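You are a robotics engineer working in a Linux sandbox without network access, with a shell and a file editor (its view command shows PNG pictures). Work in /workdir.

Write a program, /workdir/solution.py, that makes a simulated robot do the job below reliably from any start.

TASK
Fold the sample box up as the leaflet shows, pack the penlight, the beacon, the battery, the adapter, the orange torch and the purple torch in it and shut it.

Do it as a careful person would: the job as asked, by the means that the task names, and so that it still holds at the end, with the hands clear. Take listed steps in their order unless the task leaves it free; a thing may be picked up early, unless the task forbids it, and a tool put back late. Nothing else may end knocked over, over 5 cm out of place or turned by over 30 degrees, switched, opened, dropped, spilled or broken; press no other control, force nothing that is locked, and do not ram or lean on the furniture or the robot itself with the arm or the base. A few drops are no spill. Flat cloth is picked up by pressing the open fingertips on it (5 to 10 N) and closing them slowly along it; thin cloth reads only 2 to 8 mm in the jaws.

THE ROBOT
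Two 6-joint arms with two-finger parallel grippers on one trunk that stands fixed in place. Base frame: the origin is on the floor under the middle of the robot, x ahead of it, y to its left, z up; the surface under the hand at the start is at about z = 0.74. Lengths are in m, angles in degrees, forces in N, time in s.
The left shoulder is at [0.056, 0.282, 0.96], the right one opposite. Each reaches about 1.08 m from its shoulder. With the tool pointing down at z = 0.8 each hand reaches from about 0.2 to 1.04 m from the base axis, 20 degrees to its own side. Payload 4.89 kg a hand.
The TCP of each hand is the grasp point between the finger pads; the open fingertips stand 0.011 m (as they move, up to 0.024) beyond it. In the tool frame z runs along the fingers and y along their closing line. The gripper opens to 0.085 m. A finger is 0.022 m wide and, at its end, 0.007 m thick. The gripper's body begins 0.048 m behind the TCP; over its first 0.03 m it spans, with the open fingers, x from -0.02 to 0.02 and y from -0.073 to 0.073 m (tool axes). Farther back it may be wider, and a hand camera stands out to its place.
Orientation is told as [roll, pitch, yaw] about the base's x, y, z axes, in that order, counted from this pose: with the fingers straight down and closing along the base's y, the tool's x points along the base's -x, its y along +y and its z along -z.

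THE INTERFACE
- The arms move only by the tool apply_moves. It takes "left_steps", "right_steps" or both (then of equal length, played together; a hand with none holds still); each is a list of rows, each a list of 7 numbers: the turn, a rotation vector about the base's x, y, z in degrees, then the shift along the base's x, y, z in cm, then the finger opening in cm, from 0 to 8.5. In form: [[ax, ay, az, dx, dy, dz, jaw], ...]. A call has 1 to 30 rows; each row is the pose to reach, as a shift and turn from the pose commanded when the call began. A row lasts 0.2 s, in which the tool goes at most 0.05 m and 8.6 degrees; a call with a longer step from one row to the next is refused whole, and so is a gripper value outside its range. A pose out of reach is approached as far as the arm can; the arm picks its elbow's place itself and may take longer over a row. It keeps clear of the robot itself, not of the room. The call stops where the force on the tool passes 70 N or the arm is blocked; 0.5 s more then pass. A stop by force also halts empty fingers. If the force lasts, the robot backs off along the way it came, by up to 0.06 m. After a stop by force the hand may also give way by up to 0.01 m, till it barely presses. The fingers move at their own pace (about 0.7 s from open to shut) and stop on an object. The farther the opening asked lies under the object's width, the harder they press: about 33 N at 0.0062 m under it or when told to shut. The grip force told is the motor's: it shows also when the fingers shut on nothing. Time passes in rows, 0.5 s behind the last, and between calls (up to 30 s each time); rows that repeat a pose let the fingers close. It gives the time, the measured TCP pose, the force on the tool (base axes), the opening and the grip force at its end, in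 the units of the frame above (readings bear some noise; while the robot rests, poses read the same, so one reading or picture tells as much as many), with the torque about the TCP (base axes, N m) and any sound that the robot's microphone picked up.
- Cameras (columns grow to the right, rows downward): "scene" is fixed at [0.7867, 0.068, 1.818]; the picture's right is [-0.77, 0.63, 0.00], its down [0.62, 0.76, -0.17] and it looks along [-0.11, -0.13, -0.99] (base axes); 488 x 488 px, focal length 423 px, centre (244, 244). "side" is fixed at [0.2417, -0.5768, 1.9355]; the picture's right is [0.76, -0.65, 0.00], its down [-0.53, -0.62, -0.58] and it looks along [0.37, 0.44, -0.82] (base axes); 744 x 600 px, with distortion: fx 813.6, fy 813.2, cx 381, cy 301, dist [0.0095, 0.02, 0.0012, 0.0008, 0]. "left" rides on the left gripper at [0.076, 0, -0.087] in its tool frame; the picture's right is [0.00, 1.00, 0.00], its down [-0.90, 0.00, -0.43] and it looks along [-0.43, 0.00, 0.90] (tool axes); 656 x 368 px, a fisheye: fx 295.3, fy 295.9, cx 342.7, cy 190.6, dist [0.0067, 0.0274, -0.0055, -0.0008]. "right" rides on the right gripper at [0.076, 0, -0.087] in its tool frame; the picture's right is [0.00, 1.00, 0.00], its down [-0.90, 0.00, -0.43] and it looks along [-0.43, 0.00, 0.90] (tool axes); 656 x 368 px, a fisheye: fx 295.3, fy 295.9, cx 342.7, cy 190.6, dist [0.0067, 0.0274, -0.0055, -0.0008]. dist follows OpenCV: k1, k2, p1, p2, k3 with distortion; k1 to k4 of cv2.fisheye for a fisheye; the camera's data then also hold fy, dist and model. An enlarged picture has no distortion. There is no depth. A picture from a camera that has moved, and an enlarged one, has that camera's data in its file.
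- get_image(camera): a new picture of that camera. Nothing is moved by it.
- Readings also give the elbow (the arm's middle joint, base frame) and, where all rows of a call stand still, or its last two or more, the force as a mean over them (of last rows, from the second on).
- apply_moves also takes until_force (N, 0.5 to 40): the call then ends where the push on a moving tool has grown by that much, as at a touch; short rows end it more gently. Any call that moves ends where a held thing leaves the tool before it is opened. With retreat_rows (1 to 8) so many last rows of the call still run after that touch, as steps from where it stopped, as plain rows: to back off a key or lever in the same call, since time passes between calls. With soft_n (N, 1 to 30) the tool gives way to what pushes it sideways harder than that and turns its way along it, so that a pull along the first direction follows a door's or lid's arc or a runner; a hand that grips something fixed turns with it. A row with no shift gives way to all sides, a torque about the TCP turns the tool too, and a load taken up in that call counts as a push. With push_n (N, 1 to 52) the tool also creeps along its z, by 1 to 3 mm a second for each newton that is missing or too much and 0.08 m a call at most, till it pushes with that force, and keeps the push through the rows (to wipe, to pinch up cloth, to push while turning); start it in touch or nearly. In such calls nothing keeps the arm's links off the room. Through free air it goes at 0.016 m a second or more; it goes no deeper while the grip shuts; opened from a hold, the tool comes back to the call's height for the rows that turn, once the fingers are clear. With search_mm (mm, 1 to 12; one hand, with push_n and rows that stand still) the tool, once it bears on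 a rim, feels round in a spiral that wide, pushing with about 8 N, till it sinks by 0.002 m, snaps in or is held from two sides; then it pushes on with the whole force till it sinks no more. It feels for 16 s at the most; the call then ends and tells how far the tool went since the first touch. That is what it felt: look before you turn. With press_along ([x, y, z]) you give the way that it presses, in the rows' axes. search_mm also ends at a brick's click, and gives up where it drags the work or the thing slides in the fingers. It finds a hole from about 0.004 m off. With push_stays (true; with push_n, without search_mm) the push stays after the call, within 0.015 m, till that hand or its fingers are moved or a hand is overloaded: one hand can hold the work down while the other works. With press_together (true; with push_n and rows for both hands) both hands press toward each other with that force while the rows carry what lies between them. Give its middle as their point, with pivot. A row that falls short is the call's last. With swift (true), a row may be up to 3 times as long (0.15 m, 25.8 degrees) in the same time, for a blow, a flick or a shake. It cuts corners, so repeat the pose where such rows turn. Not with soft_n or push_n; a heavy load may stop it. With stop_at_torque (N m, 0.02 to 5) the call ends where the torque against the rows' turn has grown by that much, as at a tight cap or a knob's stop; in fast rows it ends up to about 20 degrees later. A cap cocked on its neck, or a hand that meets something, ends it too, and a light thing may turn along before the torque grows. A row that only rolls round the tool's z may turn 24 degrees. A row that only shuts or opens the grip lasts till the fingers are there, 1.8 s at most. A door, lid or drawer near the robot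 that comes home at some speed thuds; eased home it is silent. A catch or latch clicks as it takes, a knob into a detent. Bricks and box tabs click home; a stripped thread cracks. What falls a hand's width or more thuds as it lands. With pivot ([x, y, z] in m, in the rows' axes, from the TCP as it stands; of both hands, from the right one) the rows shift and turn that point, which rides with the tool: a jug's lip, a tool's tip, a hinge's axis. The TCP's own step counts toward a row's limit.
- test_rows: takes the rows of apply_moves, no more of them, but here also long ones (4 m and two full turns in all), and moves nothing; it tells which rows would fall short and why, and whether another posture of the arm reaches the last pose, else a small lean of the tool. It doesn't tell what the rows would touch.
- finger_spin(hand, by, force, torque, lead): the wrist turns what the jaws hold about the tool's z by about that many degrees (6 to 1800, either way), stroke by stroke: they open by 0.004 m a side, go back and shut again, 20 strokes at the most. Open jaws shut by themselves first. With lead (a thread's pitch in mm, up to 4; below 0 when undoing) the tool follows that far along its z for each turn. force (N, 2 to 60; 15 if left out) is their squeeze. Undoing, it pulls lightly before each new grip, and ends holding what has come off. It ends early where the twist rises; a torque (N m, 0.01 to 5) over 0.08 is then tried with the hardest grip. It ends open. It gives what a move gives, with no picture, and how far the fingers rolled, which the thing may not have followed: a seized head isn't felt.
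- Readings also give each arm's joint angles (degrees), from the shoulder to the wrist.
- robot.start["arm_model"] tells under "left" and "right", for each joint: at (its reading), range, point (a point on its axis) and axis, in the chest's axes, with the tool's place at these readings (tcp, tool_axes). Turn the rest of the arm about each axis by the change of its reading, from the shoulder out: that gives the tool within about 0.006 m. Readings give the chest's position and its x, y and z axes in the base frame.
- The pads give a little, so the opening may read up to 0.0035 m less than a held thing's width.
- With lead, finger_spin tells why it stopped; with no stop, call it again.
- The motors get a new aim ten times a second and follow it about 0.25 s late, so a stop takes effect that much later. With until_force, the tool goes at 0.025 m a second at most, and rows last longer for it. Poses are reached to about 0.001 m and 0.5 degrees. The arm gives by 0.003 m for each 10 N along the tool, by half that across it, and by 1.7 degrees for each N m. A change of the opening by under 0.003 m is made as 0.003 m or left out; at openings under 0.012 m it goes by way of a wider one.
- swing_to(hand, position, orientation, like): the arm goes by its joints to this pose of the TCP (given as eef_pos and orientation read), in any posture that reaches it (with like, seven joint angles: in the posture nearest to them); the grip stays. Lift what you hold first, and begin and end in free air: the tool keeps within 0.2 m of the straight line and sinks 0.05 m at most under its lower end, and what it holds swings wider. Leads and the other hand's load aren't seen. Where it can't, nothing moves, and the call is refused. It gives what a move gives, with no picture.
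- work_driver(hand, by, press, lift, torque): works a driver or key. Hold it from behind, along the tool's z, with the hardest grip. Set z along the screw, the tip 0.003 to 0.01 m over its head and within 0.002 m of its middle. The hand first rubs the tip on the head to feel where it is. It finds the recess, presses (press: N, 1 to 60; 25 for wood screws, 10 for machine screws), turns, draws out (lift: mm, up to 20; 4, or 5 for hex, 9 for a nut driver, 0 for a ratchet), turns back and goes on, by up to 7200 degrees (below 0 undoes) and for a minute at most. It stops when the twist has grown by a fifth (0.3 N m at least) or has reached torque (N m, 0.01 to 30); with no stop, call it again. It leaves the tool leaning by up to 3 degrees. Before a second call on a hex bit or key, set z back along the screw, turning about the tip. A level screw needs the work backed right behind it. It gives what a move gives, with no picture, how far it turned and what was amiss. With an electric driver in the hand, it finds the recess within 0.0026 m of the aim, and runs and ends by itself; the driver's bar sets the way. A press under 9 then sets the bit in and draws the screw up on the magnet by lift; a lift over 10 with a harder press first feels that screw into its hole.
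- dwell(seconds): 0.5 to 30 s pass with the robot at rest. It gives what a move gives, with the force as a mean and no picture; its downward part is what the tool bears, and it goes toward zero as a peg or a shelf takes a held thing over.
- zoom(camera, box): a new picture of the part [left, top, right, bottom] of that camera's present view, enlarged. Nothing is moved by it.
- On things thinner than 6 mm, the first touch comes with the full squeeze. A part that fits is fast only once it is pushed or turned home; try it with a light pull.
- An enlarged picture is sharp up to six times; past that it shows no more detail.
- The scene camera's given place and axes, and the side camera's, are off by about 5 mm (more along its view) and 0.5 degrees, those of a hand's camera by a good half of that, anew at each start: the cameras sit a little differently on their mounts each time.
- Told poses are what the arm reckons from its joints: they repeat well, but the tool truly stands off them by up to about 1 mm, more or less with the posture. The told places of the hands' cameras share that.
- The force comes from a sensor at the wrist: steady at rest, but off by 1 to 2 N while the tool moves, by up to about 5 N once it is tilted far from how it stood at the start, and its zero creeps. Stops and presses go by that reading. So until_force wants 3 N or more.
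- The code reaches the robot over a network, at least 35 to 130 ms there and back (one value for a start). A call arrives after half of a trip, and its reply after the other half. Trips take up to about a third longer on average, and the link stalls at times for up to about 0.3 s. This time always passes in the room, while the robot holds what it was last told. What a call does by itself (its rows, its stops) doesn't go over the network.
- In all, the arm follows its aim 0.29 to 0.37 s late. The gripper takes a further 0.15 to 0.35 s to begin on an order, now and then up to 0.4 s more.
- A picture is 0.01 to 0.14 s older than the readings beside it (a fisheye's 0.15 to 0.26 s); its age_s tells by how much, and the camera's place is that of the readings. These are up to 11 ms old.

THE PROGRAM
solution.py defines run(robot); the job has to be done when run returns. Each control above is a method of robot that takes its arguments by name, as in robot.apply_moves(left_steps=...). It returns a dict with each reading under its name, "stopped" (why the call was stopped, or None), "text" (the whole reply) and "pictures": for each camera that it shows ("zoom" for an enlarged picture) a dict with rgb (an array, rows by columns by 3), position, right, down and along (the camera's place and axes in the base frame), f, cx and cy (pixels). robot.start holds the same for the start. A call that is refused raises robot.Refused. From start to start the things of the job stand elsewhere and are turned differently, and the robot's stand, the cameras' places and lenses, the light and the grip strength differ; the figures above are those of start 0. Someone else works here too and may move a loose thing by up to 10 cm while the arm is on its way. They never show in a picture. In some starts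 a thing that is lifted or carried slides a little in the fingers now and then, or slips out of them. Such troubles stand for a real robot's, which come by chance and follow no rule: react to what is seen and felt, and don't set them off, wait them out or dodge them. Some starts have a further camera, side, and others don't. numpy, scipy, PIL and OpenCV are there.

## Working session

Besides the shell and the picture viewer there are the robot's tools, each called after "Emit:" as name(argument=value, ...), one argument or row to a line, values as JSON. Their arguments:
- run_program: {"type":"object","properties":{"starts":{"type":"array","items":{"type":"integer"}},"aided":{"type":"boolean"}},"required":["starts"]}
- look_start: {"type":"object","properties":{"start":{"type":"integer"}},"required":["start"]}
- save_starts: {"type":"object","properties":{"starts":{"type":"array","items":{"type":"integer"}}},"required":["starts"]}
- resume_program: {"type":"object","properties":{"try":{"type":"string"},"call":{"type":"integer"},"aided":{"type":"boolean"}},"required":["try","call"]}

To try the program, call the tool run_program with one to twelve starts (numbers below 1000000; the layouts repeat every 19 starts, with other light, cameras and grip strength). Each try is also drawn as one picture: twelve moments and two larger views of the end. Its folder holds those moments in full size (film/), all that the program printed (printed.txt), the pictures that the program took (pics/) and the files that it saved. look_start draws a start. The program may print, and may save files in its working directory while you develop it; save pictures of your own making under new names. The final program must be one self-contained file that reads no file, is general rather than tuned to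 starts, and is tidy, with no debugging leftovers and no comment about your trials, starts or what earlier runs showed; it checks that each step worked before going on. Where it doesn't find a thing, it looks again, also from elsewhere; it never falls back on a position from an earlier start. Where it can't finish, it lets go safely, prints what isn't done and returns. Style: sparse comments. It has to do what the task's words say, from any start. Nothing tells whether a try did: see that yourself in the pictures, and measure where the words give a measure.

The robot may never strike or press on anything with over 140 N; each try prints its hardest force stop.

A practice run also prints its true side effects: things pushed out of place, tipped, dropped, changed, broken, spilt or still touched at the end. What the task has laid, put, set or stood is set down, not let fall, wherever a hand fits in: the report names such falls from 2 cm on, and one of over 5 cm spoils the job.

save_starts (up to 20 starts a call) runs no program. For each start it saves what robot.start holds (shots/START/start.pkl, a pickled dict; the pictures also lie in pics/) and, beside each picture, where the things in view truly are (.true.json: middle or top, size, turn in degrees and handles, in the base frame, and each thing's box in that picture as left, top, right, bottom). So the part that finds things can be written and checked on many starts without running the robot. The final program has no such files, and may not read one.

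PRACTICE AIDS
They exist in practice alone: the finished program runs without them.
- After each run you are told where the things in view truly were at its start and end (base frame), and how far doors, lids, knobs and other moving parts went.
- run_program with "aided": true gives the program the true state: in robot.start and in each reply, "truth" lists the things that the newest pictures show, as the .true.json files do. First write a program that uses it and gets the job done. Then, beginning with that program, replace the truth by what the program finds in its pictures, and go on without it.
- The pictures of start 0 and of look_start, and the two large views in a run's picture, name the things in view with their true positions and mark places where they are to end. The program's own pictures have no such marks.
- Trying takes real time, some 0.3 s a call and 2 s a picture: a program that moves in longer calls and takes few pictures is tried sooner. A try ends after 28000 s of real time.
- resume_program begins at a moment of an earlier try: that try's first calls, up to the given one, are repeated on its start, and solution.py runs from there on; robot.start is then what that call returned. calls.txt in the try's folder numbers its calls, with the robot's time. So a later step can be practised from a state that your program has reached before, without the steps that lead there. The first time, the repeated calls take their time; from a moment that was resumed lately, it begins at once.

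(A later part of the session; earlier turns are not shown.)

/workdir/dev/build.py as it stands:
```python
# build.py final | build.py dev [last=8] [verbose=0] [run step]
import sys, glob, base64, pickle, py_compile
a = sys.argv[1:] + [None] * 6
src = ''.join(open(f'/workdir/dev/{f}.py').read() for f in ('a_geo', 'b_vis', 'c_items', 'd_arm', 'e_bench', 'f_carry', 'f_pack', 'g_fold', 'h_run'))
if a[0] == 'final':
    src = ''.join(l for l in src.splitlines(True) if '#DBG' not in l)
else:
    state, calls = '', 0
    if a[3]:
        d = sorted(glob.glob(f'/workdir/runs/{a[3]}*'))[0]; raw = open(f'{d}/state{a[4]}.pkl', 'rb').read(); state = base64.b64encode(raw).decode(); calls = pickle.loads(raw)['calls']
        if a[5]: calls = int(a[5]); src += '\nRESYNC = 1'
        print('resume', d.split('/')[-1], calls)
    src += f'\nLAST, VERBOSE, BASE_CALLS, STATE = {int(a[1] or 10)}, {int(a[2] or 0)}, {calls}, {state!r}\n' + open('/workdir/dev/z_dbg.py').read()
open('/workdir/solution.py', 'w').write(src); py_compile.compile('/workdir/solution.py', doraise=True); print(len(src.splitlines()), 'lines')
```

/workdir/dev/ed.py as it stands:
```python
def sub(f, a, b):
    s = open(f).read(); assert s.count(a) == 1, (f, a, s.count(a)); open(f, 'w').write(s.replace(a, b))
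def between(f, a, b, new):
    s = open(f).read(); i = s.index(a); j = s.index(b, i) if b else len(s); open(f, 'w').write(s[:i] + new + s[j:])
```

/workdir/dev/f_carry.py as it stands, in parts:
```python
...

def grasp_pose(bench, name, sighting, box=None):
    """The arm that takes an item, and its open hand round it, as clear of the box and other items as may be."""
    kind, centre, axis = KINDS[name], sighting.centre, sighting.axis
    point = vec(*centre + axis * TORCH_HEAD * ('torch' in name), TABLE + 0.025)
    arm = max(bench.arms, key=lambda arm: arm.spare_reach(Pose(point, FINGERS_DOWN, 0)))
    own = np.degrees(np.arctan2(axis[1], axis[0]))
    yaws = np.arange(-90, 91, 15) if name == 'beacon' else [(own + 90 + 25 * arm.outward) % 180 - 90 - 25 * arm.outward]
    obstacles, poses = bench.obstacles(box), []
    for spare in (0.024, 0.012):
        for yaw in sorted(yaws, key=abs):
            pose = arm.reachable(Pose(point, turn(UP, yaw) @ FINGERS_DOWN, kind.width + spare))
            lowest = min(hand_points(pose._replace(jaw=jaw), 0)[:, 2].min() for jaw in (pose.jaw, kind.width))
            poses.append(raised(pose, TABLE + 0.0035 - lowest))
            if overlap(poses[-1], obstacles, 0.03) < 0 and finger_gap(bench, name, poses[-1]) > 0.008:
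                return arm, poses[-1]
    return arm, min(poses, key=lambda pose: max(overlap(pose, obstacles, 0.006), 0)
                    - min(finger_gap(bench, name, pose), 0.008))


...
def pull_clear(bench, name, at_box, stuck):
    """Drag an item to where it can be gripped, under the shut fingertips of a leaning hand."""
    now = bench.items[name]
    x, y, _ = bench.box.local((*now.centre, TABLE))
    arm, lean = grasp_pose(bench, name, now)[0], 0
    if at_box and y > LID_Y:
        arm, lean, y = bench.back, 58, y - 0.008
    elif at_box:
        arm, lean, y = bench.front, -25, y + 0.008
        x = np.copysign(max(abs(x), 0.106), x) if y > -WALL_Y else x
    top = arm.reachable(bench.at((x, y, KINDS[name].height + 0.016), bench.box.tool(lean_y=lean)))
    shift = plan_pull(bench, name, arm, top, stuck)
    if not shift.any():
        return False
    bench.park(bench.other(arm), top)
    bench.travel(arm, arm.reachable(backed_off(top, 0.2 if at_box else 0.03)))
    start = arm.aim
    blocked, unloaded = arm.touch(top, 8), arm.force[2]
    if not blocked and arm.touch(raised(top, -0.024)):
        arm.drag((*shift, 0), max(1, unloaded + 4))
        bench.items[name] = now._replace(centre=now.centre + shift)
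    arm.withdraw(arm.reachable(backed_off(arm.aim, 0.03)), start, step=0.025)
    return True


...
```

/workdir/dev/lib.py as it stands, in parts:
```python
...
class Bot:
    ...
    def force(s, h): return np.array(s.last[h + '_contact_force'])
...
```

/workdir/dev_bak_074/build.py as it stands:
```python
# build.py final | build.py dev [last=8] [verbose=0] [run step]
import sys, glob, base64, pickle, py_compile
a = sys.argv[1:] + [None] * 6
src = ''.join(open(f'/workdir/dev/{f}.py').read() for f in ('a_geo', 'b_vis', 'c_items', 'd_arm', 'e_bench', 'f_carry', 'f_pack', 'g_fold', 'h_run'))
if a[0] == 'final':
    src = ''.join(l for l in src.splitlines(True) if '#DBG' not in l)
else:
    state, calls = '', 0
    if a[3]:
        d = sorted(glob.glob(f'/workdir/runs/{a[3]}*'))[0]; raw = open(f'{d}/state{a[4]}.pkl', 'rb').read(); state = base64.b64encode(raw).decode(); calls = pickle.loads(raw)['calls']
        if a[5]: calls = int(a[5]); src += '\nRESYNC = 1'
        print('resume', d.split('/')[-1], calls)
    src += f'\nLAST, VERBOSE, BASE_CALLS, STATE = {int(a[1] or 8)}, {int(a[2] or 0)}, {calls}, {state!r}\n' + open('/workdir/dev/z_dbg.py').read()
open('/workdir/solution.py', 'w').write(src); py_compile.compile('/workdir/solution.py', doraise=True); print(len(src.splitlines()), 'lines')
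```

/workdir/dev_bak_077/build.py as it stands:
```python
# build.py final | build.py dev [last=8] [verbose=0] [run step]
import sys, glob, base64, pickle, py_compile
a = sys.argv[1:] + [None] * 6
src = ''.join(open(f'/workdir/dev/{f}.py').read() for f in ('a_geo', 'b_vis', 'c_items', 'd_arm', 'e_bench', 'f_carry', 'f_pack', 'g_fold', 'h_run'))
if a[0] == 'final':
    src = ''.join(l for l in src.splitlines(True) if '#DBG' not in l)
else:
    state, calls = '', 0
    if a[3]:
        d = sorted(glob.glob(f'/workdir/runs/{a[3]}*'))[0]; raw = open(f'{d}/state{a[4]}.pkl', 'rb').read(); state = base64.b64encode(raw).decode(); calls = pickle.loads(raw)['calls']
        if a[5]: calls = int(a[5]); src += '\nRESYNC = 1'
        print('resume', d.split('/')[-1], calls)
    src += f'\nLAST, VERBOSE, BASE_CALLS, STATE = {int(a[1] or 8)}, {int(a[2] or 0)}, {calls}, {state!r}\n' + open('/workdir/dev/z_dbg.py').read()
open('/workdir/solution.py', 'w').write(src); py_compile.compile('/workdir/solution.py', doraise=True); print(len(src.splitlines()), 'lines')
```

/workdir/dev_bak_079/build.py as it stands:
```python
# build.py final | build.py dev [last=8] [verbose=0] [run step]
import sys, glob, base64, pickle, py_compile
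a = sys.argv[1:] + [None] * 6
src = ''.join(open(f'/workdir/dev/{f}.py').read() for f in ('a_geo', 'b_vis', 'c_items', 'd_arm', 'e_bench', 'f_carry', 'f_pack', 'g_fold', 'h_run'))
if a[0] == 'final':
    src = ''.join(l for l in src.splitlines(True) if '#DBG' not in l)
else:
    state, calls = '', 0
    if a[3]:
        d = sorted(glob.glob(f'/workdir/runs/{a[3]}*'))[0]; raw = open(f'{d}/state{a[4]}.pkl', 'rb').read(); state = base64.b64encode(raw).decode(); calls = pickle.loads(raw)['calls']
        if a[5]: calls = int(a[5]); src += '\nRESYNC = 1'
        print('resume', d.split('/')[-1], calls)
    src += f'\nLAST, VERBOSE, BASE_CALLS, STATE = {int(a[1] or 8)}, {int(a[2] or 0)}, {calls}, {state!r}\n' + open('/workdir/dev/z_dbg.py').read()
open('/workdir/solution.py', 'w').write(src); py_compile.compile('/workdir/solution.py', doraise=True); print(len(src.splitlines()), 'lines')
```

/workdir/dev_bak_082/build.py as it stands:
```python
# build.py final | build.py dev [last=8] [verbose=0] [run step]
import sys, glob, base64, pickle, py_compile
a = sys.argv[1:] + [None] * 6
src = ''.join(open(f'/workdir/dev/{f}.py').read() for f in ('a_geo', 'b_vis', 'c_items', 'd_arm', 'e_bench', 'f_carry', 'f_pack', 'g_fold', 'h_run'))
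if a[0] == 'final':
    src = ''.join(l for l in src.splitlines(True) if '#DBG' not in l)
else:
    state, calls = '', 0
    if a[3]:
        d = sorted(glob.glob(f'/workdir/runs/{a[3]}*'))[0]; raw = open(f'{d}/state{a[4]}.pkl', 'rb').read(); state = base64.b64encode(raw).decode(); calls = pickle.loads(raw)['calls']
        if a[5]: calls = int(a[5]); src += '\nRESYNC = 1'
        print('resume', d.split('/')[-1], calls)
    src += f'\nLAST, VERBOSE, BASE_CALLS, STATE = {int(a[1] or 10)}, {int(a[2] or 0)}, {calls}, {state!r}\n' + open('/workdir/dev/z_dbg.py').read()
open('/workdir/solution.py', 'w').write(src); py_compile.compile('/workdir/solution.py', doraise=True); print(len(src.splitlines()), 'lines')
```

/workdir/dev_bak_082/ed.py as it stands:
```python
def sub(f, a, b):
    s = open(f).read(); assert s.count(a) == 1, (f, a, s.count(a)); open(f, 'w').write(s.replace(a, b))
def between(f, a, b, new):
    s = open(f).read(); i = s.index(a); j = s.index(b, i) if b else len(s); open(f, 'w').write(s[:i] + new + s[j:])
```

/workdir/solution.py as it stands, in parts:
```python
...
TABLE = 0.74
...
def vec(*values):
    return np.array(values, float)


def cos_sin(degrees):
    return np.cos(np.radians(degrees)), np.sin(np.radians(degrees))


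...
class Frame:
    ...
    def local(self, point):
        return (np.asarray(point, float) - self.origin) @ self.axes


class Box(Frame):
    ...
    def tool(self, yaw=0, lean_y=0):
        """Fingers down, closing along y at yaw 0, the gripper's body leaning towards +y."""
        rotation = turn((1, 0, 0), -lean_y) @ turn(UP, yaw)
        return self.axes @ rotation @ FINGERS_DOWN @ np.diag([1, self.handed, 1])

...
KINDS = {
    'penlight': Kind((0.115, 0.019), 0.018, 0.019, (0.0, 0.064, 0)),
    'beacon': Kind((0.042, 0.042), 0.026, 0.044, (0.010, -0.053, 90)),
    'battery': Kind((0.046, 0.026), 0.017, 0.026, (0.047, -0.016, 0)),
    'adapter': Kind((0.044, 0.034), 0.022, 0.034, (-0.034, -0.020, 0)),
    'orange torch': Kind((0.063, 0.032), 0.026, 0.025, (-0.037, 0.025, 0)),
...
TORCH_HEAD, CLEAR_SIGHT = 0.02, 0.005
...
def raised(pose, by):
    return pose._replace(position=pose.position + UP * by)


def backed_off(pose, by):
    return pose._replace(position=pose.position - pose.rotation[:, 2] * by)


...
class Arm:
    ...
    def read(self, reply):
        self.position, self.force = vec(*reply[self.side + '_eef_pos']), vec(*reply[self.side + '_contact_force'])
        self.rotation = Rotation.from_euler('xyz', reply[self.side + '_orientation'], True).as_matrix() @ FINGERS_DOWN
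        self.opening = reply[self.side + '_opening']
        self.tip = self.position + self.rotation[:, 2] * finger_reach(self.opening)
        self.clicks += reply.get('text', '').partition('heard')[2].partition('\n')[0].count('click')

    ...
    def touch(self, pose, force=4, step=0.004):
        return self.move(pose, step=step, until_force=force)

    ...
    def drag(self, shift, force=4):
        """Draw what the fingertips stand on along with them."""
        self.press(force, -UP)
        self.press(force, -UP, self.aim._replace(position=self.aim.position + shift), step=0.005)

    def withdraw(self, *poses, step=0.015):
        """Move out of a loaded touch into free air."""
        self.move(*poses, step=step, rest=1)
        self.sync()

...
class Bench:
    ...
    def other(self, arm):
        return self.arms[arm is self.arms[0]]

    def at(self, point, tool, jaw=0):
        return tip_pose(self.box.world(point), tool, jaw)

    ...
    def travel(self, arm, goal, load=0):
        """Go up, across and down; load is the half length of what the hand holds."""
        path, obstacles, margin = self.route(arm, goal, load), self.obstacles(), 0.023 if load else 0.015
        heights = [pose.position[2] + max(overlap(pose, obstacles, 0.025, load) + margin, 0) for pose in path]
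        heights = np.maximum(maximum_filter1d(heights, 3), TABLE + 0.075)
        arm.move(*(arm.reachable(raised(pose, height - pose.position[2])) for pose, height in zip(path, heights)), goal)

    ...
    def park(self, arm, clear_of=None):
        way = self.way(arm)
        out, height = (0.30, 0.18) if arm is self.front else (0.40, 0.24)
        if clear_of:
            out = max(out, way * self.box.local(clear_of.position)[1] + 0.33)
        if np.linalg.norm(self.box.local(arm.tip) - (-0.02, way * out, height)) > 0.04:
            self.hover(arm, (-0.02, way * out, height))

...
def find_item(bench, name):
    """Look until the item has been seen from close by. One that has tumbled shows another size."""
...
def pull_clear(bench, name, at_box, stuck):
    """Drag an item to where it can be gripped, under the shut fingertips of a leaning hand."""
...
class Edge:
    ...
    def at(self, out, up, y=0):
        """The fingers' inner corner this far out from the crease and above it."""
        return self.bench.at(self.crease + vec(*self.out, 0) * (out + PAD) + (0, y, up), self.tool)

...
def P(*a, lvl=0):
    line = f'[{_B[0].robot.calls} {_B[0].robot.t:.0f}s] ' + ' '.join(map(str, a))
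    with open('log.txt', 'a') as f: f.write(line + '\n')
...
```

Emit:
resume_program(
  try="082_start86",
  call=299,
  aided=true,
)

```text
start 86: the program ran to its end; ended at 1050 s after 245 calls; force stops 0; side effects: none; picture: runs/087_start86/film.png
truly, at the start (base frame, m): sample box middle [0.75, -0.064, 0.741], turned -11.0 degrees; penlight middle [0.787, 0.436, 0.749], turned 111.0 degrees; sample box inside top [0.75, -0.063, 0.743], turned -11.0 degrees; beacon middle [0.677, 0.442, 0.753], turned -161.0 degrees; battery middle [0.908, 0.336, 0.748], turned 71.0 degrees; adapter middle [0.953, 0.0, 0.751], turned -143.0 degrees; torch middle [0.6, -0.267, 0.751], turned -11.0 degrees; torch middle [0.71, -0.289, 0.751], turned -16.0 degrees; sample box left lid wing middle [0.693, 0.181, 0.741], turned to 0.0 degrees (shut 90.0, open 0.0); sample box left front ear middle [0.619, -0.159, 0.741], turned to -0.0 degrees (shut 90.0, open 0.0); sample box lid flap middle [0.812, 0.264, 0.741], turned to 0.0 degrees (shut 90.0, open 0.0); sample box lid middle [0.792, 0.159, 0.741], turned to 0.0 degrees (shut 90.0, open 0.0); sample box left back ear middle [0.662, 0.07, 0.741], turned to 0.0 degrees (shut 90.0, open 0.0); sample box inner wall middle [0.718, -0.233, 0.741], turned to 0.0 degrees (shut 90.0, open 0.0); sample box wall top middle [0.723, -0.206, 0.741], turned to -0.0 degrees (shut 90.0, open 0.0); sample box front wall middle [0.728, -0.179, 0.741], turned to -0.0 degrees (shut 90.0, open 0.0)
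truly, at the end (base frame, m): sample box middle [0.724, -0.046, 0.741], turned -11.0 degrees; penlight middle [0.736, 0.019, 0.752], turned 170.0 degrees; sample box inside top [0.724, -0.044, 0.743], turned -11.0 degrees; beacon middle [0.725, -0.098, 0.756], turned 74.0 degrees; battery middle [0.762, -0.071, 0.751], turned 168.0 degrees; adapter middle [0.673, -0.057, 0.754], turned 167.0 degrees; torch middle [0.689, -0.014, 0.754], turned -11.0 degrees; torch middle [0.762, -0.028, 0.754], turned -7.0 degrees; sample box right side middle [0.809, -0.062, 0.766], turned to 89.9 degrees (shut 90.0, open 0.0); sample box right back ear middle [0.798, 0.027, 0.766], turned to 95.1 degrees (shut 90.0, open 0.0); sample box lid flap middle [0.777, 0.223, 0.893], turned to 43.7 degrees (shut 90.0, open 0.0); sample box wall top middle [0.707, -0.132, 0.791], turned to 87.8 degrees (shut 90.0, open 0.0); sample box right lid wing middle [0.841, 0.127, 0.84], turned to 91.7 degrees (shut 90.0, open 0.0); sample box right front ear middle [0.763, -0.143, 0.766], turned to 89.6 degrees (shut 90.0, open 0.0); sample box inner wall middle [0.707, -0.129, 0.767], turned to 91.4 degrees (shut 90.0, open 0.0); sample box back wall middle [0.745, 0.064, 0.756], turned to 37.5 degrees (shut 90.0, open 0.0)
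truly, parts that move: sample box left lid wing turns from 90 (shut) to 0 (open) degrees: 0 at the start, 0 to 157.1 on the way, 93.8 at the end; sample box left front ear turns from 90 (shut) to 0 (open) degrees: -0 at the start, -76 to 143.9 on the way, 89.6 at the end; sample box lid flap turns from 90 (shut) to 0 (open) degrees: 0 at the start, 0 to 88.7 on the way, 43.7 at the end; sample box lid turns from 90 (shut) to 0 (open) degrees: 0 at the start, -1.2 to 10.5 on the way, -1.2 at the end; sample box left back ear turns from 90 (shut) to 0 (open) degrees: 0 at the start, -76 to 156.7 on the way, 92.6 at the end; sample box inner wall turns from 90 (shut) to 0 (open) degrees: 0 at the start, 0 to 106.3 on the way, 91.4 at the end; sample box wall top turns from 90 (shut) to 0 (open) degrees: -0 at the start, -0.4 to 97.5 on the way, 87.8 at the end; sample box front wall turns from 90 (shut) to 0 (open) degrees: -0 at the start, -0.1 to 90.5 on the way, 89.4 at the end
Trouble: the left arm stopped: it fell short
done
```

```bash
cd /workdir/runs/087_start86; grep -v "locate" log.txt | cut -c1-230
```

```text
[299 652s] == 9 packing
[302 656s] found purple torch [ 719.7 -318.6] err [4.7 0.4] size [69.8 31.9] slant 0.34 doubt 0.1
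[305 659s] found orange torch [ 604.6 -266. ] err [4.6 1. ] size [67.2 31.1] slant 0.35 doubt 0.9
[308 665s] picked orange torch right w25.9
[312 672s] set it True dz 0.6 w34.7
[318 683s] slot PULLED True (False, False) orange torch [ 713.1 -344.8]
[318 683s] CROWDED orange torch purple torch
[322 689s] found penlight [790.3 433.2] err [ 3.3 -2.8] size [117.8  19.2] slant 0.34 doubt 0.0
[325 693s] found beacon [678.4 441. ] err [ 1.4 -1. ] size [43.4 42.4] slant 0.34 doubt 0.0
[328 699s] picked beacon left w44.0
[332 707s] set it True dz 1.3 w53.1
[338 718s] slot PULLED True (False, False) beacon [766.6 423.9]
[338 718s] CROWDED beacon penlight
[358 756s] found adapter [909.2  -5.9] err [9.2 8.1] size [44.3 33.7] slant 0.43 doubt 0.3
[362 764s] found battery [909.8 336.1] err [1.8 0.1] size [49.4 28. ] slant 0.35 doubt 0.0
[365 774s] picked battery left w25.9
[367 779s] left hand out of reach, approached as far as the arm can: row 2 (row 2: joint 3 at its end (1 is at the shoulder); short by 0.003 m and 2.0 degrees)
[367 779s] FAILED the left arm stopped: it fell short ['_pack:1762', '_crowd:1754', 'g:1664', 'set_down:903', 'touch:566', 'move:562']
[376 795s] set it True dz -0.3 w34.7
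[387 808s] survey 
[391 816s] found penlight [791.3 433.4] err [ 2.3 -2.6] size [118.7  19.4] slant 0.35 doubt 0.0
[397 829s] slot PULLED True (np.False_, False) penlight [831.3 433.4]
[400 833s] found penlight [811.6 433. ] err [ 2.6 -2. ] size [118.6  19.4] slant 0.32 doubt 0.0
[403 839s] picked penlight left w20.0
[412 853s] set it True dz -1.2 w28.8
[418 860s] survey pe pen[-3 66 12]
[421 866s] found beacon [762.3 422.5] err [ 1.3 -0.5] size [43.  41.5] slant 0.34 doubt 0.5
[424 872s] picked beacon left w43.5
[434 888s] set it True dz 0.3 w53.1
[441 897s] survey pebe bea[ 10 -51  16]
[444 903s] found battery [911.5 334.4] err [ 1.5 -0.6] size [48.5 28. ] slant 0.35 doubt 0.0
[447 913s] picked battery left w25.9
[449 916s] STOP stopped in row 5 (left hand): the held thing left the tool; the commanded pose is now the measured one [125.4 363.6 104.7]
[457 926s] survey pebe
[460 932s] found battery [910.1 328.7] err [-0.9 -5.3] size [45.1 27.9] slant 0.36 doubt 0.9
[463 938s] picked battery left w25.9
[473 953s] set it True dz -1.2 w34.7
[480 960s] survey pebeba bat[ 41 -17  11]
[484 969s] found adapter [909.6  -5.8] err [9.6 8.2] size [43.6 33.4] slant 0.43 doubt 0.6
[487 975s] picked adapter right w33.9
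[496 987s] set it True dz 2.6 w42.9
[502 993s] survey pebebaa ada[-48 -20  14]
[505 998s] found orange torch [ 704.8 -375.9] err [ 3.8 -0.9] size [66.9 30.9] slant 0.34 doubt 1.1
[508 1004s] picked orange torch right w25.6
[517 1016s] set it True dz -1.7 w35.2
[523 1022s] survey pebebaao tor[-42  24  14]
[526 1027s] found purple torch [ 719.8 -318.9] err [4.8 0.1] size [69.8 32.3] slant 0.35 doubt 0.0
[529 1032s] picked purple torch right w25.9
[538 1045s] set it True dz -0.7 w34.4
[544 1050s] survey pebebaaopu tor[33 24 14]
[544 1050s] extents pen[-1.5  1.3 58.5 57. ] bea[  2.2   1.5  31.5 -72. ] bat[ -0.4  -1.7  67.5 -30. ] ada[ -6.1  -2.   60.  -37.5] ora[-4.7  0.7 72.  12. ] pur[-1.4  0.2 69.  10.5]
[544 1050s] done
```

```bash
cd /workdir/dev; cat > inj2.py <<'EOF'
def _pack(b):
    global plan_pull
    for name, moves in (('orange torch', ((0, .04), (0, -.07), (-.05, 0), (.05, 0))), ('penlight', ((0, .04), (.05, 0))), ('battery', ((0, .04), (-.04, 0)))):
        me = find_item(b, name)
        for a, c in moves:
            sh = me.axis * a + vec(-me.axis[1], me.axis[0]) * c
            plan_pull = lambda *x: sh
            pull_clear(b, name, False, False)
            new = find_item(b, name); d = new.centre - me.centre
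            P('DRAG', name, a, c, 'moved', vec(d @ me.axis, d @ vec(-me.axis[1], me.axis[0])) * 1e3, 'turn %.0f' % np.degrees(np.arccos(abs(new.axis @ me.axis))))
            me = new
STEPS = STEPS[:9] + (('packing', _pack, ()),) + STEPS[10:]
EOF
python3 build.py dev 9 1 082_start86 9; cat inj2.py >> ../solution.py
```

```text
resume 082_start86 299
1744 lines
```

Emit:
resume_program(
  try="082_start86",
  call=299,
  aided=true,
)

```text
start 86: the program ran to its end; ended at 811 s after 91 calls; force stops 0; side effects: none; picture: runs/088_start86/film.png
truly, at the start (base frame, m): sample box middle [0.75, -0.064, 0.741], turned -11.0 degrees; penlight middle [0.787, 0.436, 0.749], turned 111.0 degrees; sample box inside top [0.75, -0.063, 0.743], turned -11.0 degrees; beacon middle [0.677, 0.442, 0.753], turned -161.0 degrees; battery middle [0.908, 0.336, 0.748], turned 71.0 degrees; adapter middle [0.953, 0.0, 0.751], turned -143.0 degrees; torch middle [0.6, -0.267, 0.751], turned -11.0 degrees; torch middle [0.71, -0.289, 0.751], turned -16.0 degrees; sample box left lid wing middle [0.693, 0.181, 0.741], turned to 0.0 degrees (shut 90.0, open 0.0); sample box left front ear middle [0.619, -0.159, 0.741], turned to -0.0 degrees (shut 90.0, open 0.0); sample box lid flap middle [0.812, 0.264, 0.741], turned to 0.0 degrees (shut 90.0, open 0.0); sample box lid middle [0.792, 0.159, 0.741], turned to 0.0 degrees (shut 90.0, open 0.0); sample box left back ear middle [0.662, 0.07, 0.741], turned to 0.0 degrees (shut 90.0, open 0.0); sample box inner wall middle [0.718, -0.233, 0.741], turned to 0.0 degrees (shut 90.0, open 0.0); sample box wall top middle [0.723, -0.206, 0.741], turned to -0.0 degrees (shut 90.0, open 0.0); sample box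 front wall middle [0.728, -0.179, 0.741], turned to -0.0 degrees (shut 90.0, open 0.0)
truly, at the end (base frame, m): sample box middle [0.724, -0.046, 0.741], turned -11.0 degrees; penlight middle [0.825, 0.397, 0.75], turned 110.0 degrees; sample box inside top [0.724, -0.044, 0.743], turned -11.0 degrees; beacon middle [0.677, 0.442, 0.753], turned -161.0 degrees; battery middle [0.863, 0.314, 0.748], turned 71.0 degrees; adapter middle [0.9, -0.014, 0.751], turned -143.0 degrees; torch middle [0.644, -0.266, 0.751], turned -7.0 degrees; torch middle [0.715, -0.319, 0.751], turned -15.0 degrees; sample box lid flap middle [0.777, 0.223, 0.894], turned to 43.8 degrees (shut 90.0, open 0.0); sample box right lid wing middle [0.841, 0.127, 0.84], turned to 91.7 degrees (shut 90.0, open 0.0); sample box lid middle [0.763, 0.151, 0.823], turned to -1.2 degrees (shut 90.0, open 0.0); sample box left lid wing middle [0.682, 0.158, 0.84], turned to 93.8 degrees (shut 90.0, open 0.0); sample box wall top middle [0.707, -0.132, 0.791], turned to 87.8 degrees (shut 90.0, open 0.0); sample box front wall middle [0.706, -0.136, 0.766], turned to 89.4 degrees (shut 90.0, open 0.0); sample box inner wall middle [0.707, -0.129, 0.767], turned to 91.4 degrees (shut 90.0, open 0.0); leaflet middle [1.109, 0.149, 0.873], turned -88.0 degrees
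truly, parts that move: sample box left lid wing turns from 90 (shut) to 0 (open) degrees: 0 at the start, 0 to 93.8 on the way, 93.8 at the end; sample box left front ear turns from 90 (shut) to 0 (open) degrees: -0 at the start, -0 to 89.6 on the way, 89.6 at the end; sample box lid flap turns from 90 (shut) to 0 (open) degrees: 0 at the start, 0 to 43.8 on the way, 43.8 at the end; sample box lid turns from 90 (shut) to 0 (open) degrees: 0 at the start, -1.2 to 0 on the way, -1.2 at the end; sample box left back ear turns from 90 (shut) to 0 (open) degrees: 0 at the start, 0 to 0 on the way, 0 at the end; sample box inner wall turns from 90 (shut) to 0 (open) degrees: 0 at the start, 0 to 91.4 on the way, 91.4 at the end; sample box wall top turns from 90 (shut) to 0 (open) degrees: -0 at the start, -0 to 87.8 on the way, 87.8 at the end; sample box front wall turns from 90 (shut) to 0 (open) degrees: -0 at the start, -0 to 89.4 on the way, 89.4 at the end
done
```

```bash
cd /workdir/runs/088_start86; grep "DRAG\|push_n\|FAIL" log.txt | cut -c1-230
```

```text
[306 664s]   mv r 5 tip [ -74.8 -239.2   24.6] f [-0.9  0.3  2.3] j0 push_n press_along
[307 666s]   mv r 9 tip [ -77.1 -199.4   14.8] f [-0.   0.1 -0.6] j0 push_n press_along
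[314 673s] DRAG orange torch 0 0.04 moved [-0.4 -0.8] turn 4
[318 682s]   mv r 5 tip [ -74.4 -240.8   24.2] f [-1.   0.3  4. ] j0 push_n press_along
[319 685s]   mv r 15 tip [ -74.5 -310.5    5.9] f [ 0.   0.8 -0.5] j0 push_n press_along
[326 693s] DRAG orange torch 0 -0.07 moved [ 0.4 -0.1] turn 0
[330 701s]   mv r 5 tip [ -74.5 -240.6   23.9] f [-0.7 -0.1  4. ] j0 push_n press_along
[331 703s]   mv r 10 tip [-124.4 -241.    20.7] f [ 0.4  0.3 -1.2] j0 push_n press_along
[338 710s] DRAG orange torch -0.05 0 moved [-0.4  3.2] turn 9
[342 719s]   mv r 5 tip [ -74.7 -237.2   24.4] f [-1.4 -0.5  4.4] j0 push_n press_along
[343 722s]   mv r 10 tip [ -25.9 -229.8   26.1] f [-6.  -0.8  8.7] j0 push_n press_along
[347 726s] DRAG orange torch 0.05 0 moved [44.1  0.9] turn 2
[355 741s]   mv l 5 tip [-31.7 481.5  18.1] f [-0.9  0.   4.3] j0 push_n press_along
[356 744s]   mv l 9 tip [  2.1 503.5  16.7] f [-1.   0.6  0. ] j0 push_n press_along
[360 749s] DRAG penlight 0 0.04 moved [-1.8 21.5] turn 1
[364 758s]   mv l 5 tip [-14.  495.4  18.1] f [-0.5  0.1  3. ] j0 push_n press_along
[365 761s]   mv l 10 tip [ 12.6 453.5  18. ] f [-1.6  2.4  4.7] j0 push_n press_along
[369 767s] DRAG penlight 0.05 0 moved [49.6 -0.6] turn 1
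[376 783s]   mv l 5 tip [104.7 410.5  17.6] f [-1.5 -0.4  4.3] j0 push_n press_along
[377 785s]   mv l 8 tip [ 66.  417.   17.7] f [ 2.4 -0.6  4.2] j0 push_n press_along
[381 792s] DRAG battery 0 0.04 moved [-4.4 37.2] turn 2
[385 802s]   mv l 5 tip [ 68.  413.   17.5] f [-1.3 -0.3  4.4] j0 push_n press_along
[386 804s]   mv l 8 tip [ 63.4 373.7  17.5] f [0.4 2.3 3.6] j0 push_n press_along
[390 811s] DRAG battery -0.04 0 moved [-37.9  -0.9] turn 3
```

```bash
cd /workdir/dev; cat > /tmp/p.py <<'EOF'
from ed import *
sub('f_carry.py', '''def grasp_pose(bench, name, sighting, box=None):''', '''def grip_point(name, sighting):
    return vec(*sighting.centre + sighting.axis * TORCH_HEAD * ('torch' in name), TABLE + 0.025)


def grasp_pose(bench, name, sighting, box=None):''')
sub('f_carry.py', '''    kind, centre, axis = KINDS[name], sighting.centre, sighting.axis
    point = vec(*centre + axis * TORCH_HEAD * ('torch' in name), TABLE + 0.025)
''', '''    kind, point, axis = KINDS[name], grip_point(name, sighting), sighting.axis
''')
sub('f_carry.py', '''    x, y, _ = bench.box.local((*now.centre, TABLE))
    arm, lean =''', '''    x, y, _ = bench.box.local(grip_point(name, now))
    arm, lean =''')
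EOF
PYTHONPATH=. python3 /tmp/p.py
cat > inj2.py <<'EOF'
def _pack(b):
    global plan_pull
    for name, moves in (('orange torch', ((0, .04), (0, -.07), (-.05, 0), (.05, 0), (-.03, .03))), ('purple torch', ((0, -.04), (-.04, 0))), ('beacon', ((0, .04),))):
        me = find_item(b, name)
        for a, c in moves:
            sh = me.axis * a + vec(-me.axis[1], me.axis[0]) * c
            plan_pull = lambda *x: sh
            pull_clear(b, name, False, False)
            new = find_item(b, name); d = new.centre - me.centre
            P('DRAG', name, a, c, 'moved', vec(d @ me.axis, d @ vec(-me.axis[1], me.axis[0])) * 1e3, 'turn %.0f' % np.degrees(np.arccos(abs(new.axis @ me.axis))))
            me = new
STEPS = STEPS[:9] + (('packing', _pack, ()),) + STEPS[10:]
EOF
python3 build.py dev 9 1 082_start86 9; cat inj2.py >> ../solution.py
```

```text
resume 082_start86 299
1747 lines
```

Emit:
resume_program(
  try="082_start86",
  call=299,
  aided=true,
)

```text
start 86: the program ran to its end; ended at 962 s after 211 calls; force stops 2, the hardest at 70 N; side effects: none; picture: runs/089_start86/film.png
truly, at the start (base frame, m): sample box middle [0.75, -0.064, 0.741], turned -11.0 degrees; penlight middle [0.787, 0.436, 0.749], turned 111.0 degrees; sample box inside top [0.75, -0.063, 0.743], turned -11.0 degrees; beacon middle [0.677, 0.442, 0.753], turned -161.0 degrees; battery middle [0.908, 0.336, 0.748], turned 71.0 degrees; adapter middle [0.953, 0.0, 0.751], turned -143.0 degrees; torch middle [0.6, -0.267, 0.751], turned -11.0 degrees; torch middle [0.71, -0.289, 0.751], turned -16.0 degrees; sample box left lid wing middle [0.693, 0.181, 0.741], turned to 0.0 degrees (shut 90.0, open 0.0); sample box left front ear middle [0.619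, -0.159, 0.741], turned to -0.0 degrees (shut 90.0, open 0.0); sample box lid flap middle [0.812, 0.264, 0.741], turned to 0.0 degrees (shut 90.0, open 0.0); sample box lid middle [0.792, 0.159, 0.741], turned to 0.0 degrees (shut 90.0, open 0.0); sample box left back ear middle [0.662, 0.07, 0.741], turned to 0.0 degrees (shut 90.0, open 0.0); sample box inner wall middle [0.718, -0.233, 0.741], turned to 0.0 degrees (shut 90.0, open 0.0); sample box wall top middle [0.723, -0.206, 0.741], turned to -0.0 degrees (shut 90.0, open 0.0); sample box front wall middle [0.728, -0.179, 0.741], turned to -0.0 degrees (shut 90.0, open 0.0)
truly, at the end (base frame, m): sample box middle [0.724, -0.046, 0.741], turned -11.0 degrees; penlight middle [0.787, 0.436, 0.749], turned 111.0 degrees; sample box inside top [0.724, -0.044, 0.743], turned -11.0 degrees; beacon middle [0.677, 0.403, 0.753], turned -161.0 degrees; battery middle [0.908, 0.336, 0.748], turned 71.0 degrees; adapter middle [0.9, -0.014, 0.751], turned -143.0 degrees; torch middle [0.617, -0.275, 0.751], turned -12.0 degrees; torch middle [0.714, -0.319, 0.751], turned -16.0 degrees; sample box lid flap middle [0.777, 0.223, 0.894], turned to 43.8 degrees (shut 90.0, open 0.0); sample box left lid wing middle [0.682, 0.158, 0.84], turned to 93.8 degrees (shut 90.0, open 0.0); sample box wall top middle [0.707, -0.132, 0.791], turned to 87.8 degrees (shut 90.0, open 0.0); sample box lid middle [0.763, 0.151, 0.823], turned to -1.2 degrees (shut 90.0, open 0.0); sample box front wall middle [0.706, -0.136, 0.766], turned to 89.4 degrees (shut 90.0, open 0.0); sample box inner wall middle [0.707, -0.129, 0.767], turned to 91.4 degrees (shut 90.0, open 0.0); sample box right front ear middle [0.763, -0.143, 0.766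], turned to 89.6 degrees (shut 90.0, open 0.0); sample box right lid wing middle [0.841, 0.127, 0.84], turned to 91.7 degrees (shut 90.0, open 0.0)
truly, parts that move: sample box left lid wing turns from 90 (shut) to 0 (open) degrees: 0 at the start, 0 to 93.8 on the way, 93.8 at the end; sample box left front ear turns from 90 (shut) to 0 (open) degrees: -0 at the start, -0 to 89.6 on the way, 89.6 at the end; sample box lid flap turns from 90 (shut) to 0 (open) degrees: 0 at the start, 0 to 43.8 on the way, 43.8 at the end; sample box lid turns from 90 (shut) to 0 (open) degrees: 0 at the start, -1.2 to 0 on the way, -1.2 at the end; sample box left back ear turns from 90 (shut) to 0 (open) degrees: 0 at the start, 0 to 0 on the way, 0 at the end; sample box inner wall turns from 90 (shut) to 0 (open) degrees: 0 at the start, 0 to 91.4 on the way, 91.4 at the end; sample box wall top turns from 90 (shut) to 0 (open) degrees: -0 at the start, -0 to 87.8 on the way, 87.8 at the end; sample box front wall turns from 90 (shut) to 0 (open) degrees: -0 at the start, -0 to 89.4 on the way, 89.4 at the end
Trouble: the right arm stopped: stopped in row 3 (right hand): the force on the tool passed its limit at 70 N (the readings are from after the stop); the commanded pose is now the measured one
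Trouble: the right arm stopped: stopped in row 3 (right hand): the force on the tool passed its limit at 70 N (the readings are from after the stop); the commanded pose is now the measured one
done
```

```bash
cd /workdir/runs/089_start86; grep "DRAG\|push_n\|FAIL" log.txt | cut -c1-230; ls pics | tail -30 | tr '\n' ' '
```

```text
[306 664s]   mv r 5 tip [ -54.4 -237.8   26.6] f [1.1 0.2 3.6] j0 push_n press_along
[307 666s]   mv r 9 tip [ -57.3 -198.6   17. ] f [-0.3  0.3 -0.8] j0 push_n press_along
[314 675s] DRAG orange torch 0 0.04 moved [ 0.1 -2.3] turn 4
[318 683s]   mv r 5 tip [ -53.5 -240.9   26.6] f [-0.2 -0.   4.5] j0 push_n press_along
[319 687s]   mv r 14 tip [ -54.3 -311.2    9.3] f [-0.2  0.3 -0.4] j0 push_n press_along
[326 694s] DRAG orange torch 0 -0.07 moved [ 0.2 -0.1] turn 7
[330 702s]   mv r 5 tip [ -53.8 -238.8   26.5] f [0.4 0.3 4.1] j0 push_n press_along
[331 705s]   mv r 11 tip [-103.4 -245.4   23. ] f [1.6 1.2 3.8] j0 push_n press_along
[338 712s] DRAG orange torch -0.05 0 moved [-0.5  0.4] turn 1
[342 720s]   mv r 5 tip [ -54.  -238.3   26.5] f [-0.   0.7  3.8] j0 push_n press_along
[343 722s]   mv r 10 tip [ -47.8 -237.5   26.9] f [-0.2  0.6  1.7] j9 push_n press_along
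[343 722s] FAILED the right arm stopped: stopped in row 3 (right hand): the force on the tool passed its limit at 70 N (the readings are from after the stop); the commanded pose is now the measured one ['_pack:1755', 'g:1667', 'pu
[360 744s]   mv r 5 tip [ -47.5 -241.    26.7] f [ 0.9 -0.7  4.2] j0 push_n press_along
[361 746s]   mv r 8 tip [ -45.6 -201.3   17.6] f [ 0.2 -0.4 -0.4] j0 push_n press_along
[368 753s] DRAG orange torch 0 0.04 moved [ 0.1 -1.8] turn 4
[372 762s]   mv r 5 tip [ -47.9 -244.9   26.5] f [-0.5 -0.1  4.2] j0 push_n press_along
[373 765s]   mv r 15 tip [ -57.1 -314.1   10.2] f [ 0.3  0.8 -0.5] j0 push_n press_along
[380 772s] DRAG orange torch 0 -0.07 moved [ 0.2 -0.3] turn 4
[384 781s]   mv r 5 tip [ -47.4 -244.2   26.5] f [-0.4  0.   4.1] j0 push_n press_along
[385 784s]   mv r 11 tip [ -97.3 -241.7   23.1] f [1.1 0.9 1.5] j0 push_n press_along
[392 791s] DRAG orange torch -0.05 0 moved [-1.1  0.7] turn 0
[396 799s]   mv r 5 tip [ -48.7 -242.8   26.5] f [-0.7  0.6  4.3] j0 push_n press_along
[397 800s]   mv r 11 tip [ -44.5 -243.9   26.7] f [0.1 0.5 1.1] j0 push_n press_along
[397 800s] FAILED the right arm stopped: stopped in row 3 (right hand): the force on the tool passed its limit at 70 N (the readings are from after the stop); the commanded pose is now the measured one ['_pack:1755', 'g:1667', 'pu
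[414 823s]   mv r 5 tip [ -44.4 -241.5   26.7] f [-0.4  0.4  4.2] j0 push_n press_along
[415 825s]   mv r 9 tip [ -42.6 -201.4   16.5] f [ 0.4  0.1 -0.2] j0 push_n press_along
[422 832s] DRAG orange torch 0 0.04 moved [ 0.2 -0.3] turn 0
[426 840s]   mv r 5 tip [ -44.2 -242.3   26.5] f [-0.2  0.1  4.6] j0 push_n press_along
[427 844s]   mv r 15 tip [ -47.3 -312.1   12. ] f [ 0.2  0.5 -0.6] j0 push_n press_along
[434 851s] DRAG orange torch 0 -0.07 moved [ 1.5 -2.1] turn 3
[438 859s]   mv r 5 tip [ -42.7 -243.    26.6] f [-0.1 -0.1  4. ] j0 push_n press_along
[439 862s]   mv r 11 tip [ -92.4 -242.8   22.9] f [1.7 1.4 4.3] j0 push_n press_along
[446 869s] DRAG orange torch -0.05 0 moved [-0.1 -0.8] turn 3
[450 877s]   mv r 5 tip [ -42.3 -244.6   26.7] f [-0.8 -0.1  3.9] j0 push_n press_along
[451 880s]   mv r 11 tip [   6.7 -246.8   20.2] f [-0.4  0.2 -0.4] j0 push_n press_along
[458 887s] DRAG orange torch 0.05 0 moved [ 6.8 -0.2] turn 3
[462 895s]   mv r 5 tip [ -35.4 -244.6   26.7] f [-0.1 -0.   4.2] j0 push_n press_along
[463 898s]   mv r 9 tip [ -66.  -215.    16.4] f [ 0.   0.3 -0.5] j0 push_n press_along
[470 904s] DRAG orange torch -0.03 0.03 moved [-0.2  0.1] turn 0
[477 916s]   mv r 5 tip [  69.4 -268.3   26.5] f [-0.6  0.4  4.4] j0 push_n press_along
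[478 918s]   mv r 9 tip [  66.9 -308.9   23.9] f [-0.1  1.1  0. ] j0 push_n press_along
[485 925s] DRAG purple torch 0 -0.04 moved [-0.8 -1.8] turn 7
[489 933s]   mv r 5 tip [  68.2 -273.1   26.5] f [-1.   0.5  4. ] j0 push_n press_along
[490 935s]   mv r 9 tip [  29.6 -266.8   23.7] f [3.  1.1 5.2] j0 push_n press_along
[497 942s] DRAG purple torch -0.04 0 moved [-0.4  1.6] turn 6
[505 956s]   mv l 5 tip [-142.3  468.1   26.5] f [-1.3  0.   5.1] j0 push_n press_along
[506 958s]   mv l 8 tip [-134.1  429.6   26.7] f [-0.9  1.8  4.2] j0 push_n press_along
[510 962s] DRAG beacon 0 0.04 moved [-0.7 39.9] turn 45
484_right.json 484_right.png 487_right.json 487_right.png 496_right.json 496_right.png 499_right.json 499_right.png 508_right.json 508_right.png 511_right.json 511_right.png 521_right.json 521_right.png 524_right.json 524_right.png 527_right.json 527_right.png 536_right.json 536_right.png 539_right.json 539_right.png 548_right.json 548_right.png 552_right.json 552_right.png 556_left.json 556_left.png 565_left.json 565_left.png 
```

```bash
cd /workdir/dev
python3 - <<'EOF'
import glob, re
n = 0
for d in sorted(glob.glob('/workdir/runs/0*')):
    if d.split('/')[-1][:3] not in ('052','054','063','072','077','082','057','058','059','060'): continue
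    try: L = open(d + '/log.txt').read().split('\n')
    except: continue
    n += 1; last = None; out = []
    for i, l in enumerate(L):
        m = re.search(r'picked (.*) (left|right)', l)
        if m: last = m.group(1)
        if 'set it True' in l: last = None
        if last and ('held thing' in l or 'thud' in l):
            out.append(last + ':' + (re.search(r'\[[^\[]*\]\s*$', l).group(0) if 'held' in l else 'thud')); last = None
    if out: print(d.split('/')[-1], out)
print(n)
EOF
```

```text
052_start0 ['purple torch:[-70.5  23.9  58. ]']
052_start10 ['adapter:[-9.7 62.2 25.1]']
052_start13 ['beacon:[ 67.3 135.5  75.1]', 'beacon:[-8.1 16.3 68.4]']
052_start4 ['battery:[-4.8 21.3 67.6]']
052_start5 ['beacon:[-109.2  173.8   59.5]', 'battery:[-34.1 118.3  63.9]']
052_start9 ['adapter:[-8.4 16.3 63.8]', 'battery:[139.1 221.5 190.3]']
054_start10 ['adapter:[-34.4  64.1  61.1]']
054_start12 ['adapter:[-114.9   16.4   59.9]']
054_start16 ['orange torch:[-4.2 20.6 71.5]']
054_start17 ['beacon:[-4.7 20.6 66.8]']
054_start2 ['adapter:[-7.8 16.  65.8]']
054_start5 ['beacon:[-106.6  197.6   58. ]', 'battery:thud', 'battery:thud']
057_start20 ['battery:[104.3 419.5 108.4]', 'battery:[158.6 244.9 115.8]']
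057_start23 ['adapter:[ -33.  -143.9   98.7]']
057_start28 ['beacon:[ 10.4 -53.2 108.2]']
063_start35 ['beacon:[234.7 288.6  75.1]']
072_start51 ['battery:[129.7 336.3 134.2]']
077_start57 ['penlight:[-148.1  353.4   56.7]', 'penlight:[-130.   268.7  156.5]']
077_start61 ['beacon:[132.7  66.6  96.5]']
077_start63 ['penlight:[166.5 163.  142.9]']
077_start68 ['penlight:[-121.   361.3   93.5]']
082_start72 ['adapter:[ -42.6 -203.1   75.1]']
082_start86 ['battery:[129.8 113.3 103.5]']
82
```

```bash
cd /workdir/dev; cat > inj2.py <<'EOF'
def _cradle(b, name, sh, share, lean, force):
    now = b.items[name]; arm, pose = grasp_pose(b, name, now)
    x, y, _ = b.box.local((*now.centre, TABLE)); ax = now.axis @ b.box.axes[:2, :2]
    yaw = (np.degrees(np.arctan2(ax[1], ax[0])) + 45) % 180 - 45
    c, s = cos_sin(lean)
    top = b.at((x, y + (0.042 - 0.02) * s / c * 0, 0.042), b.box.tool(yaw, lean), share * KINDS[name].width)
    b.park(b.other(arm), top); b.travel(arm, backed_off(top, 0.03)); start = arm.aim
    blocked, unloaded = arm.touch(top, 8), arm.force[2]
    if not blocked and arm.touch(raised(top, -0.036)):
        arm.drag((*sh, 0), max(1, unloaded + force))
        b.items[name] = now._replace(centre=now.centre + sh)
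    arm.withdraw(backed_off(arm.aim, 0.03), start, step=0.025)
def _pack(b):
    for name, moves in (('orange torch', ((0, .04, .7, 0), (0, -.04, .7, 0), (-.05, 0, .7, 0), (.05, 0, .7, 0), (-.03, .03, .7, -25), (.03, -.03, .7, -25), (-.05, 0, .55, 0), (0, .04, .55, 0))),):
        me = find_item(b, name)
        for a, c, share, lean in moves:
            sh = me.axis * a + vec(-me.axis[1], me.axis[0]) * c
            _cradle(b, name, sh, share, lean, 4)
            new = find_item(b, name); d = new.centre - me.centre
            P('DRAG', name, a, c, share, lean, 'moved', vec(d @ me.axis, d @ vec(-me.axis[1], me.axis[0])) * 1e3, 'turn %.0f' % np.degrees(np.arccos(abs(new.axis @ me.axis))))
            me = new
STEPS = STEPS[:9] + (('packing', _pack, ()),) + STEPS[10:]
EOF
python3 build.py dev 9 1 082_start86 9; cat inj2.py >> ../solution.py
```

```text
resume 082_start86 299
1747 lines
```

Emit:
resume_program(
  try="082_start86",
  call=299,
  aided=true,
)

```text
start 86: the program ran to its end; ended at 795 s after 96 calls; force stops 0; side effects: none; picture: runs/090_start86/film.png
truly, at the start (base frame, m): sample box middle [0.75, -0.064, 0.741], turned -11.0 degrees; penlight middle [0.787, 0.436, 0.749], turned 111.0 degrees; sample box inside top [0.75, -0.063, 0.743], turned -11.0 degrees; beacon middle [0.677, 0.442, 0.753], turned -161.0 degrees; battery middle [0.908, 0.336, 0.748], turned 71.0 degrees; adapter middle [0.953, 0.0, 0.751], turned -143.0 degrees; torch middle [0.6, -0.267, 0.751], turned -11.0 degrees; torch middle [0.71, -0.289, 0.751], turned -16.0 degrees; sample box left lid wing middle [0.693, 0.181, 0.741], turned to 0.0 degrees (shut 90.0, open 0.0); sample box left front ear middle [0.619, -0.159, 0.741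], turned to -0.0 degrees (shut 90.0, open 0.0); sample box lid flap middle [0.812, 0.264, 0.741], turned to 0.0 degrees (shut 90.0, open 0.0); sample box lid middle [0.792, 0.159, 0.741], turned to 0.0 degrees (shut 90.0, open 0.0); sample box left back ear middle [0.662, 0.07, 0.741], turned to 0.0 degrees (shut 90.0, open 0.0); sample box inner wall middle [0.718, -0.233, 0.741], turned to 0.0 degrees (shut 90.0, open 0.0); sample box wall top middle [0.723, -0.206, 0.741], turned to -0.0 degrees (shut 90.0, open 0.0); sample box front wall middle [0.728, -0.179, 0.741], turned to -0.0 degrees (shut 90.0, open 0.0)
truly, at the end (base frame, m): sample box middle [0.724, -0.046, 0.741], turned -11.0 degrees; penlight middle [0.787, 0.436, 0.749], turned 111.0 degrees; sample box inside top [0.724, -0.044, 0.743], turned -11.0 degrees; beacon middle [0.677, 0.442, 0.753], turned -161.0 degrees; battery middle [0.908, 0.336, 0.748], turned 71.0 degrees; adapter middle [0.9, -0.014, 0.751], turned -143.0 degrees; torch middle [0.598, -0.291, 0.751], turned 7.0 degrees; torch middle [0.715, -0.319, 0.751], turned -15.0 degrees; sample box lid flap middle [0.777, 0.223, 0.894], turned to 43.8 degrees (shut 90.0, open 0.0); sample box wall top middle [0.707, -0.132, 0.791], turned to 87.8 degrees (shut 90.0, open 0.0); sample box left front ear middle [0.65, -0.121, 0.766], turned to 89.6 degrees (shut 90.0, open 0.0); sample box front wall middle [0.706, -0.136, 0.766], turned to 89.4 degrees (shut 90.0, open 0.0); sample box inner wall middle [0.707, -0.129, 0.767], turned to 91.4 degrees (shut 90.0, open 0.0); sample box right front ear middle [0.763, -0.143, 0.766], turned to 89.6 degrees (shut 90.0, open 0.0); sample box lid middle [0.763, 0.151, 0.823], turned to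 -1.2 degrees (shut 90.0, open 0.0); sample box left lid wing middle [0.682, 0.158, 0.84], turned to 93.8 degrees (shut 90.0, open 0.0)
truly, parts that move: sample box left lid wing turns from 90 (shut) to 0 (open) degrees: 0 at the start, 0 to 93.8 on the way, 93.8 at the end; sample box left front ear turns from 90 (shut) to 0 (open) degrees: -0 at the start, -0 to 89.6 on the way, 89.6 at the end; sample box lid flap turns from 90 (shut) to 0 (open) degrees: 0 at the start, 0 to 43.8 on the way, 43.8 at the end; sample box lid turns from 90 (shut) to 0 (open) degrees: 0 at the start, -1.2 to 0 on the way, -1.2 at the end; sample box left back ear turns from 90 (shut) to 0 (open) degrees: 0 at the start, 0 to 0 on the way, 0 at the end; sample box inner wall turns from 90 (shut) to 0 (open) degrees: 0 at the start, 0 to 91.4 on the way, 91.4 at the end; sample box wall top turns from 90 (shut) to 0 (open) degrees: -0 at the start, -0 to 87.8 on the way, 87.8 at the end; sample box front wall turns from 90 (shut) to 0 (open) degrees: -0 at the start, -0 to 89.4 on the way, 89.4 at the end
done
```

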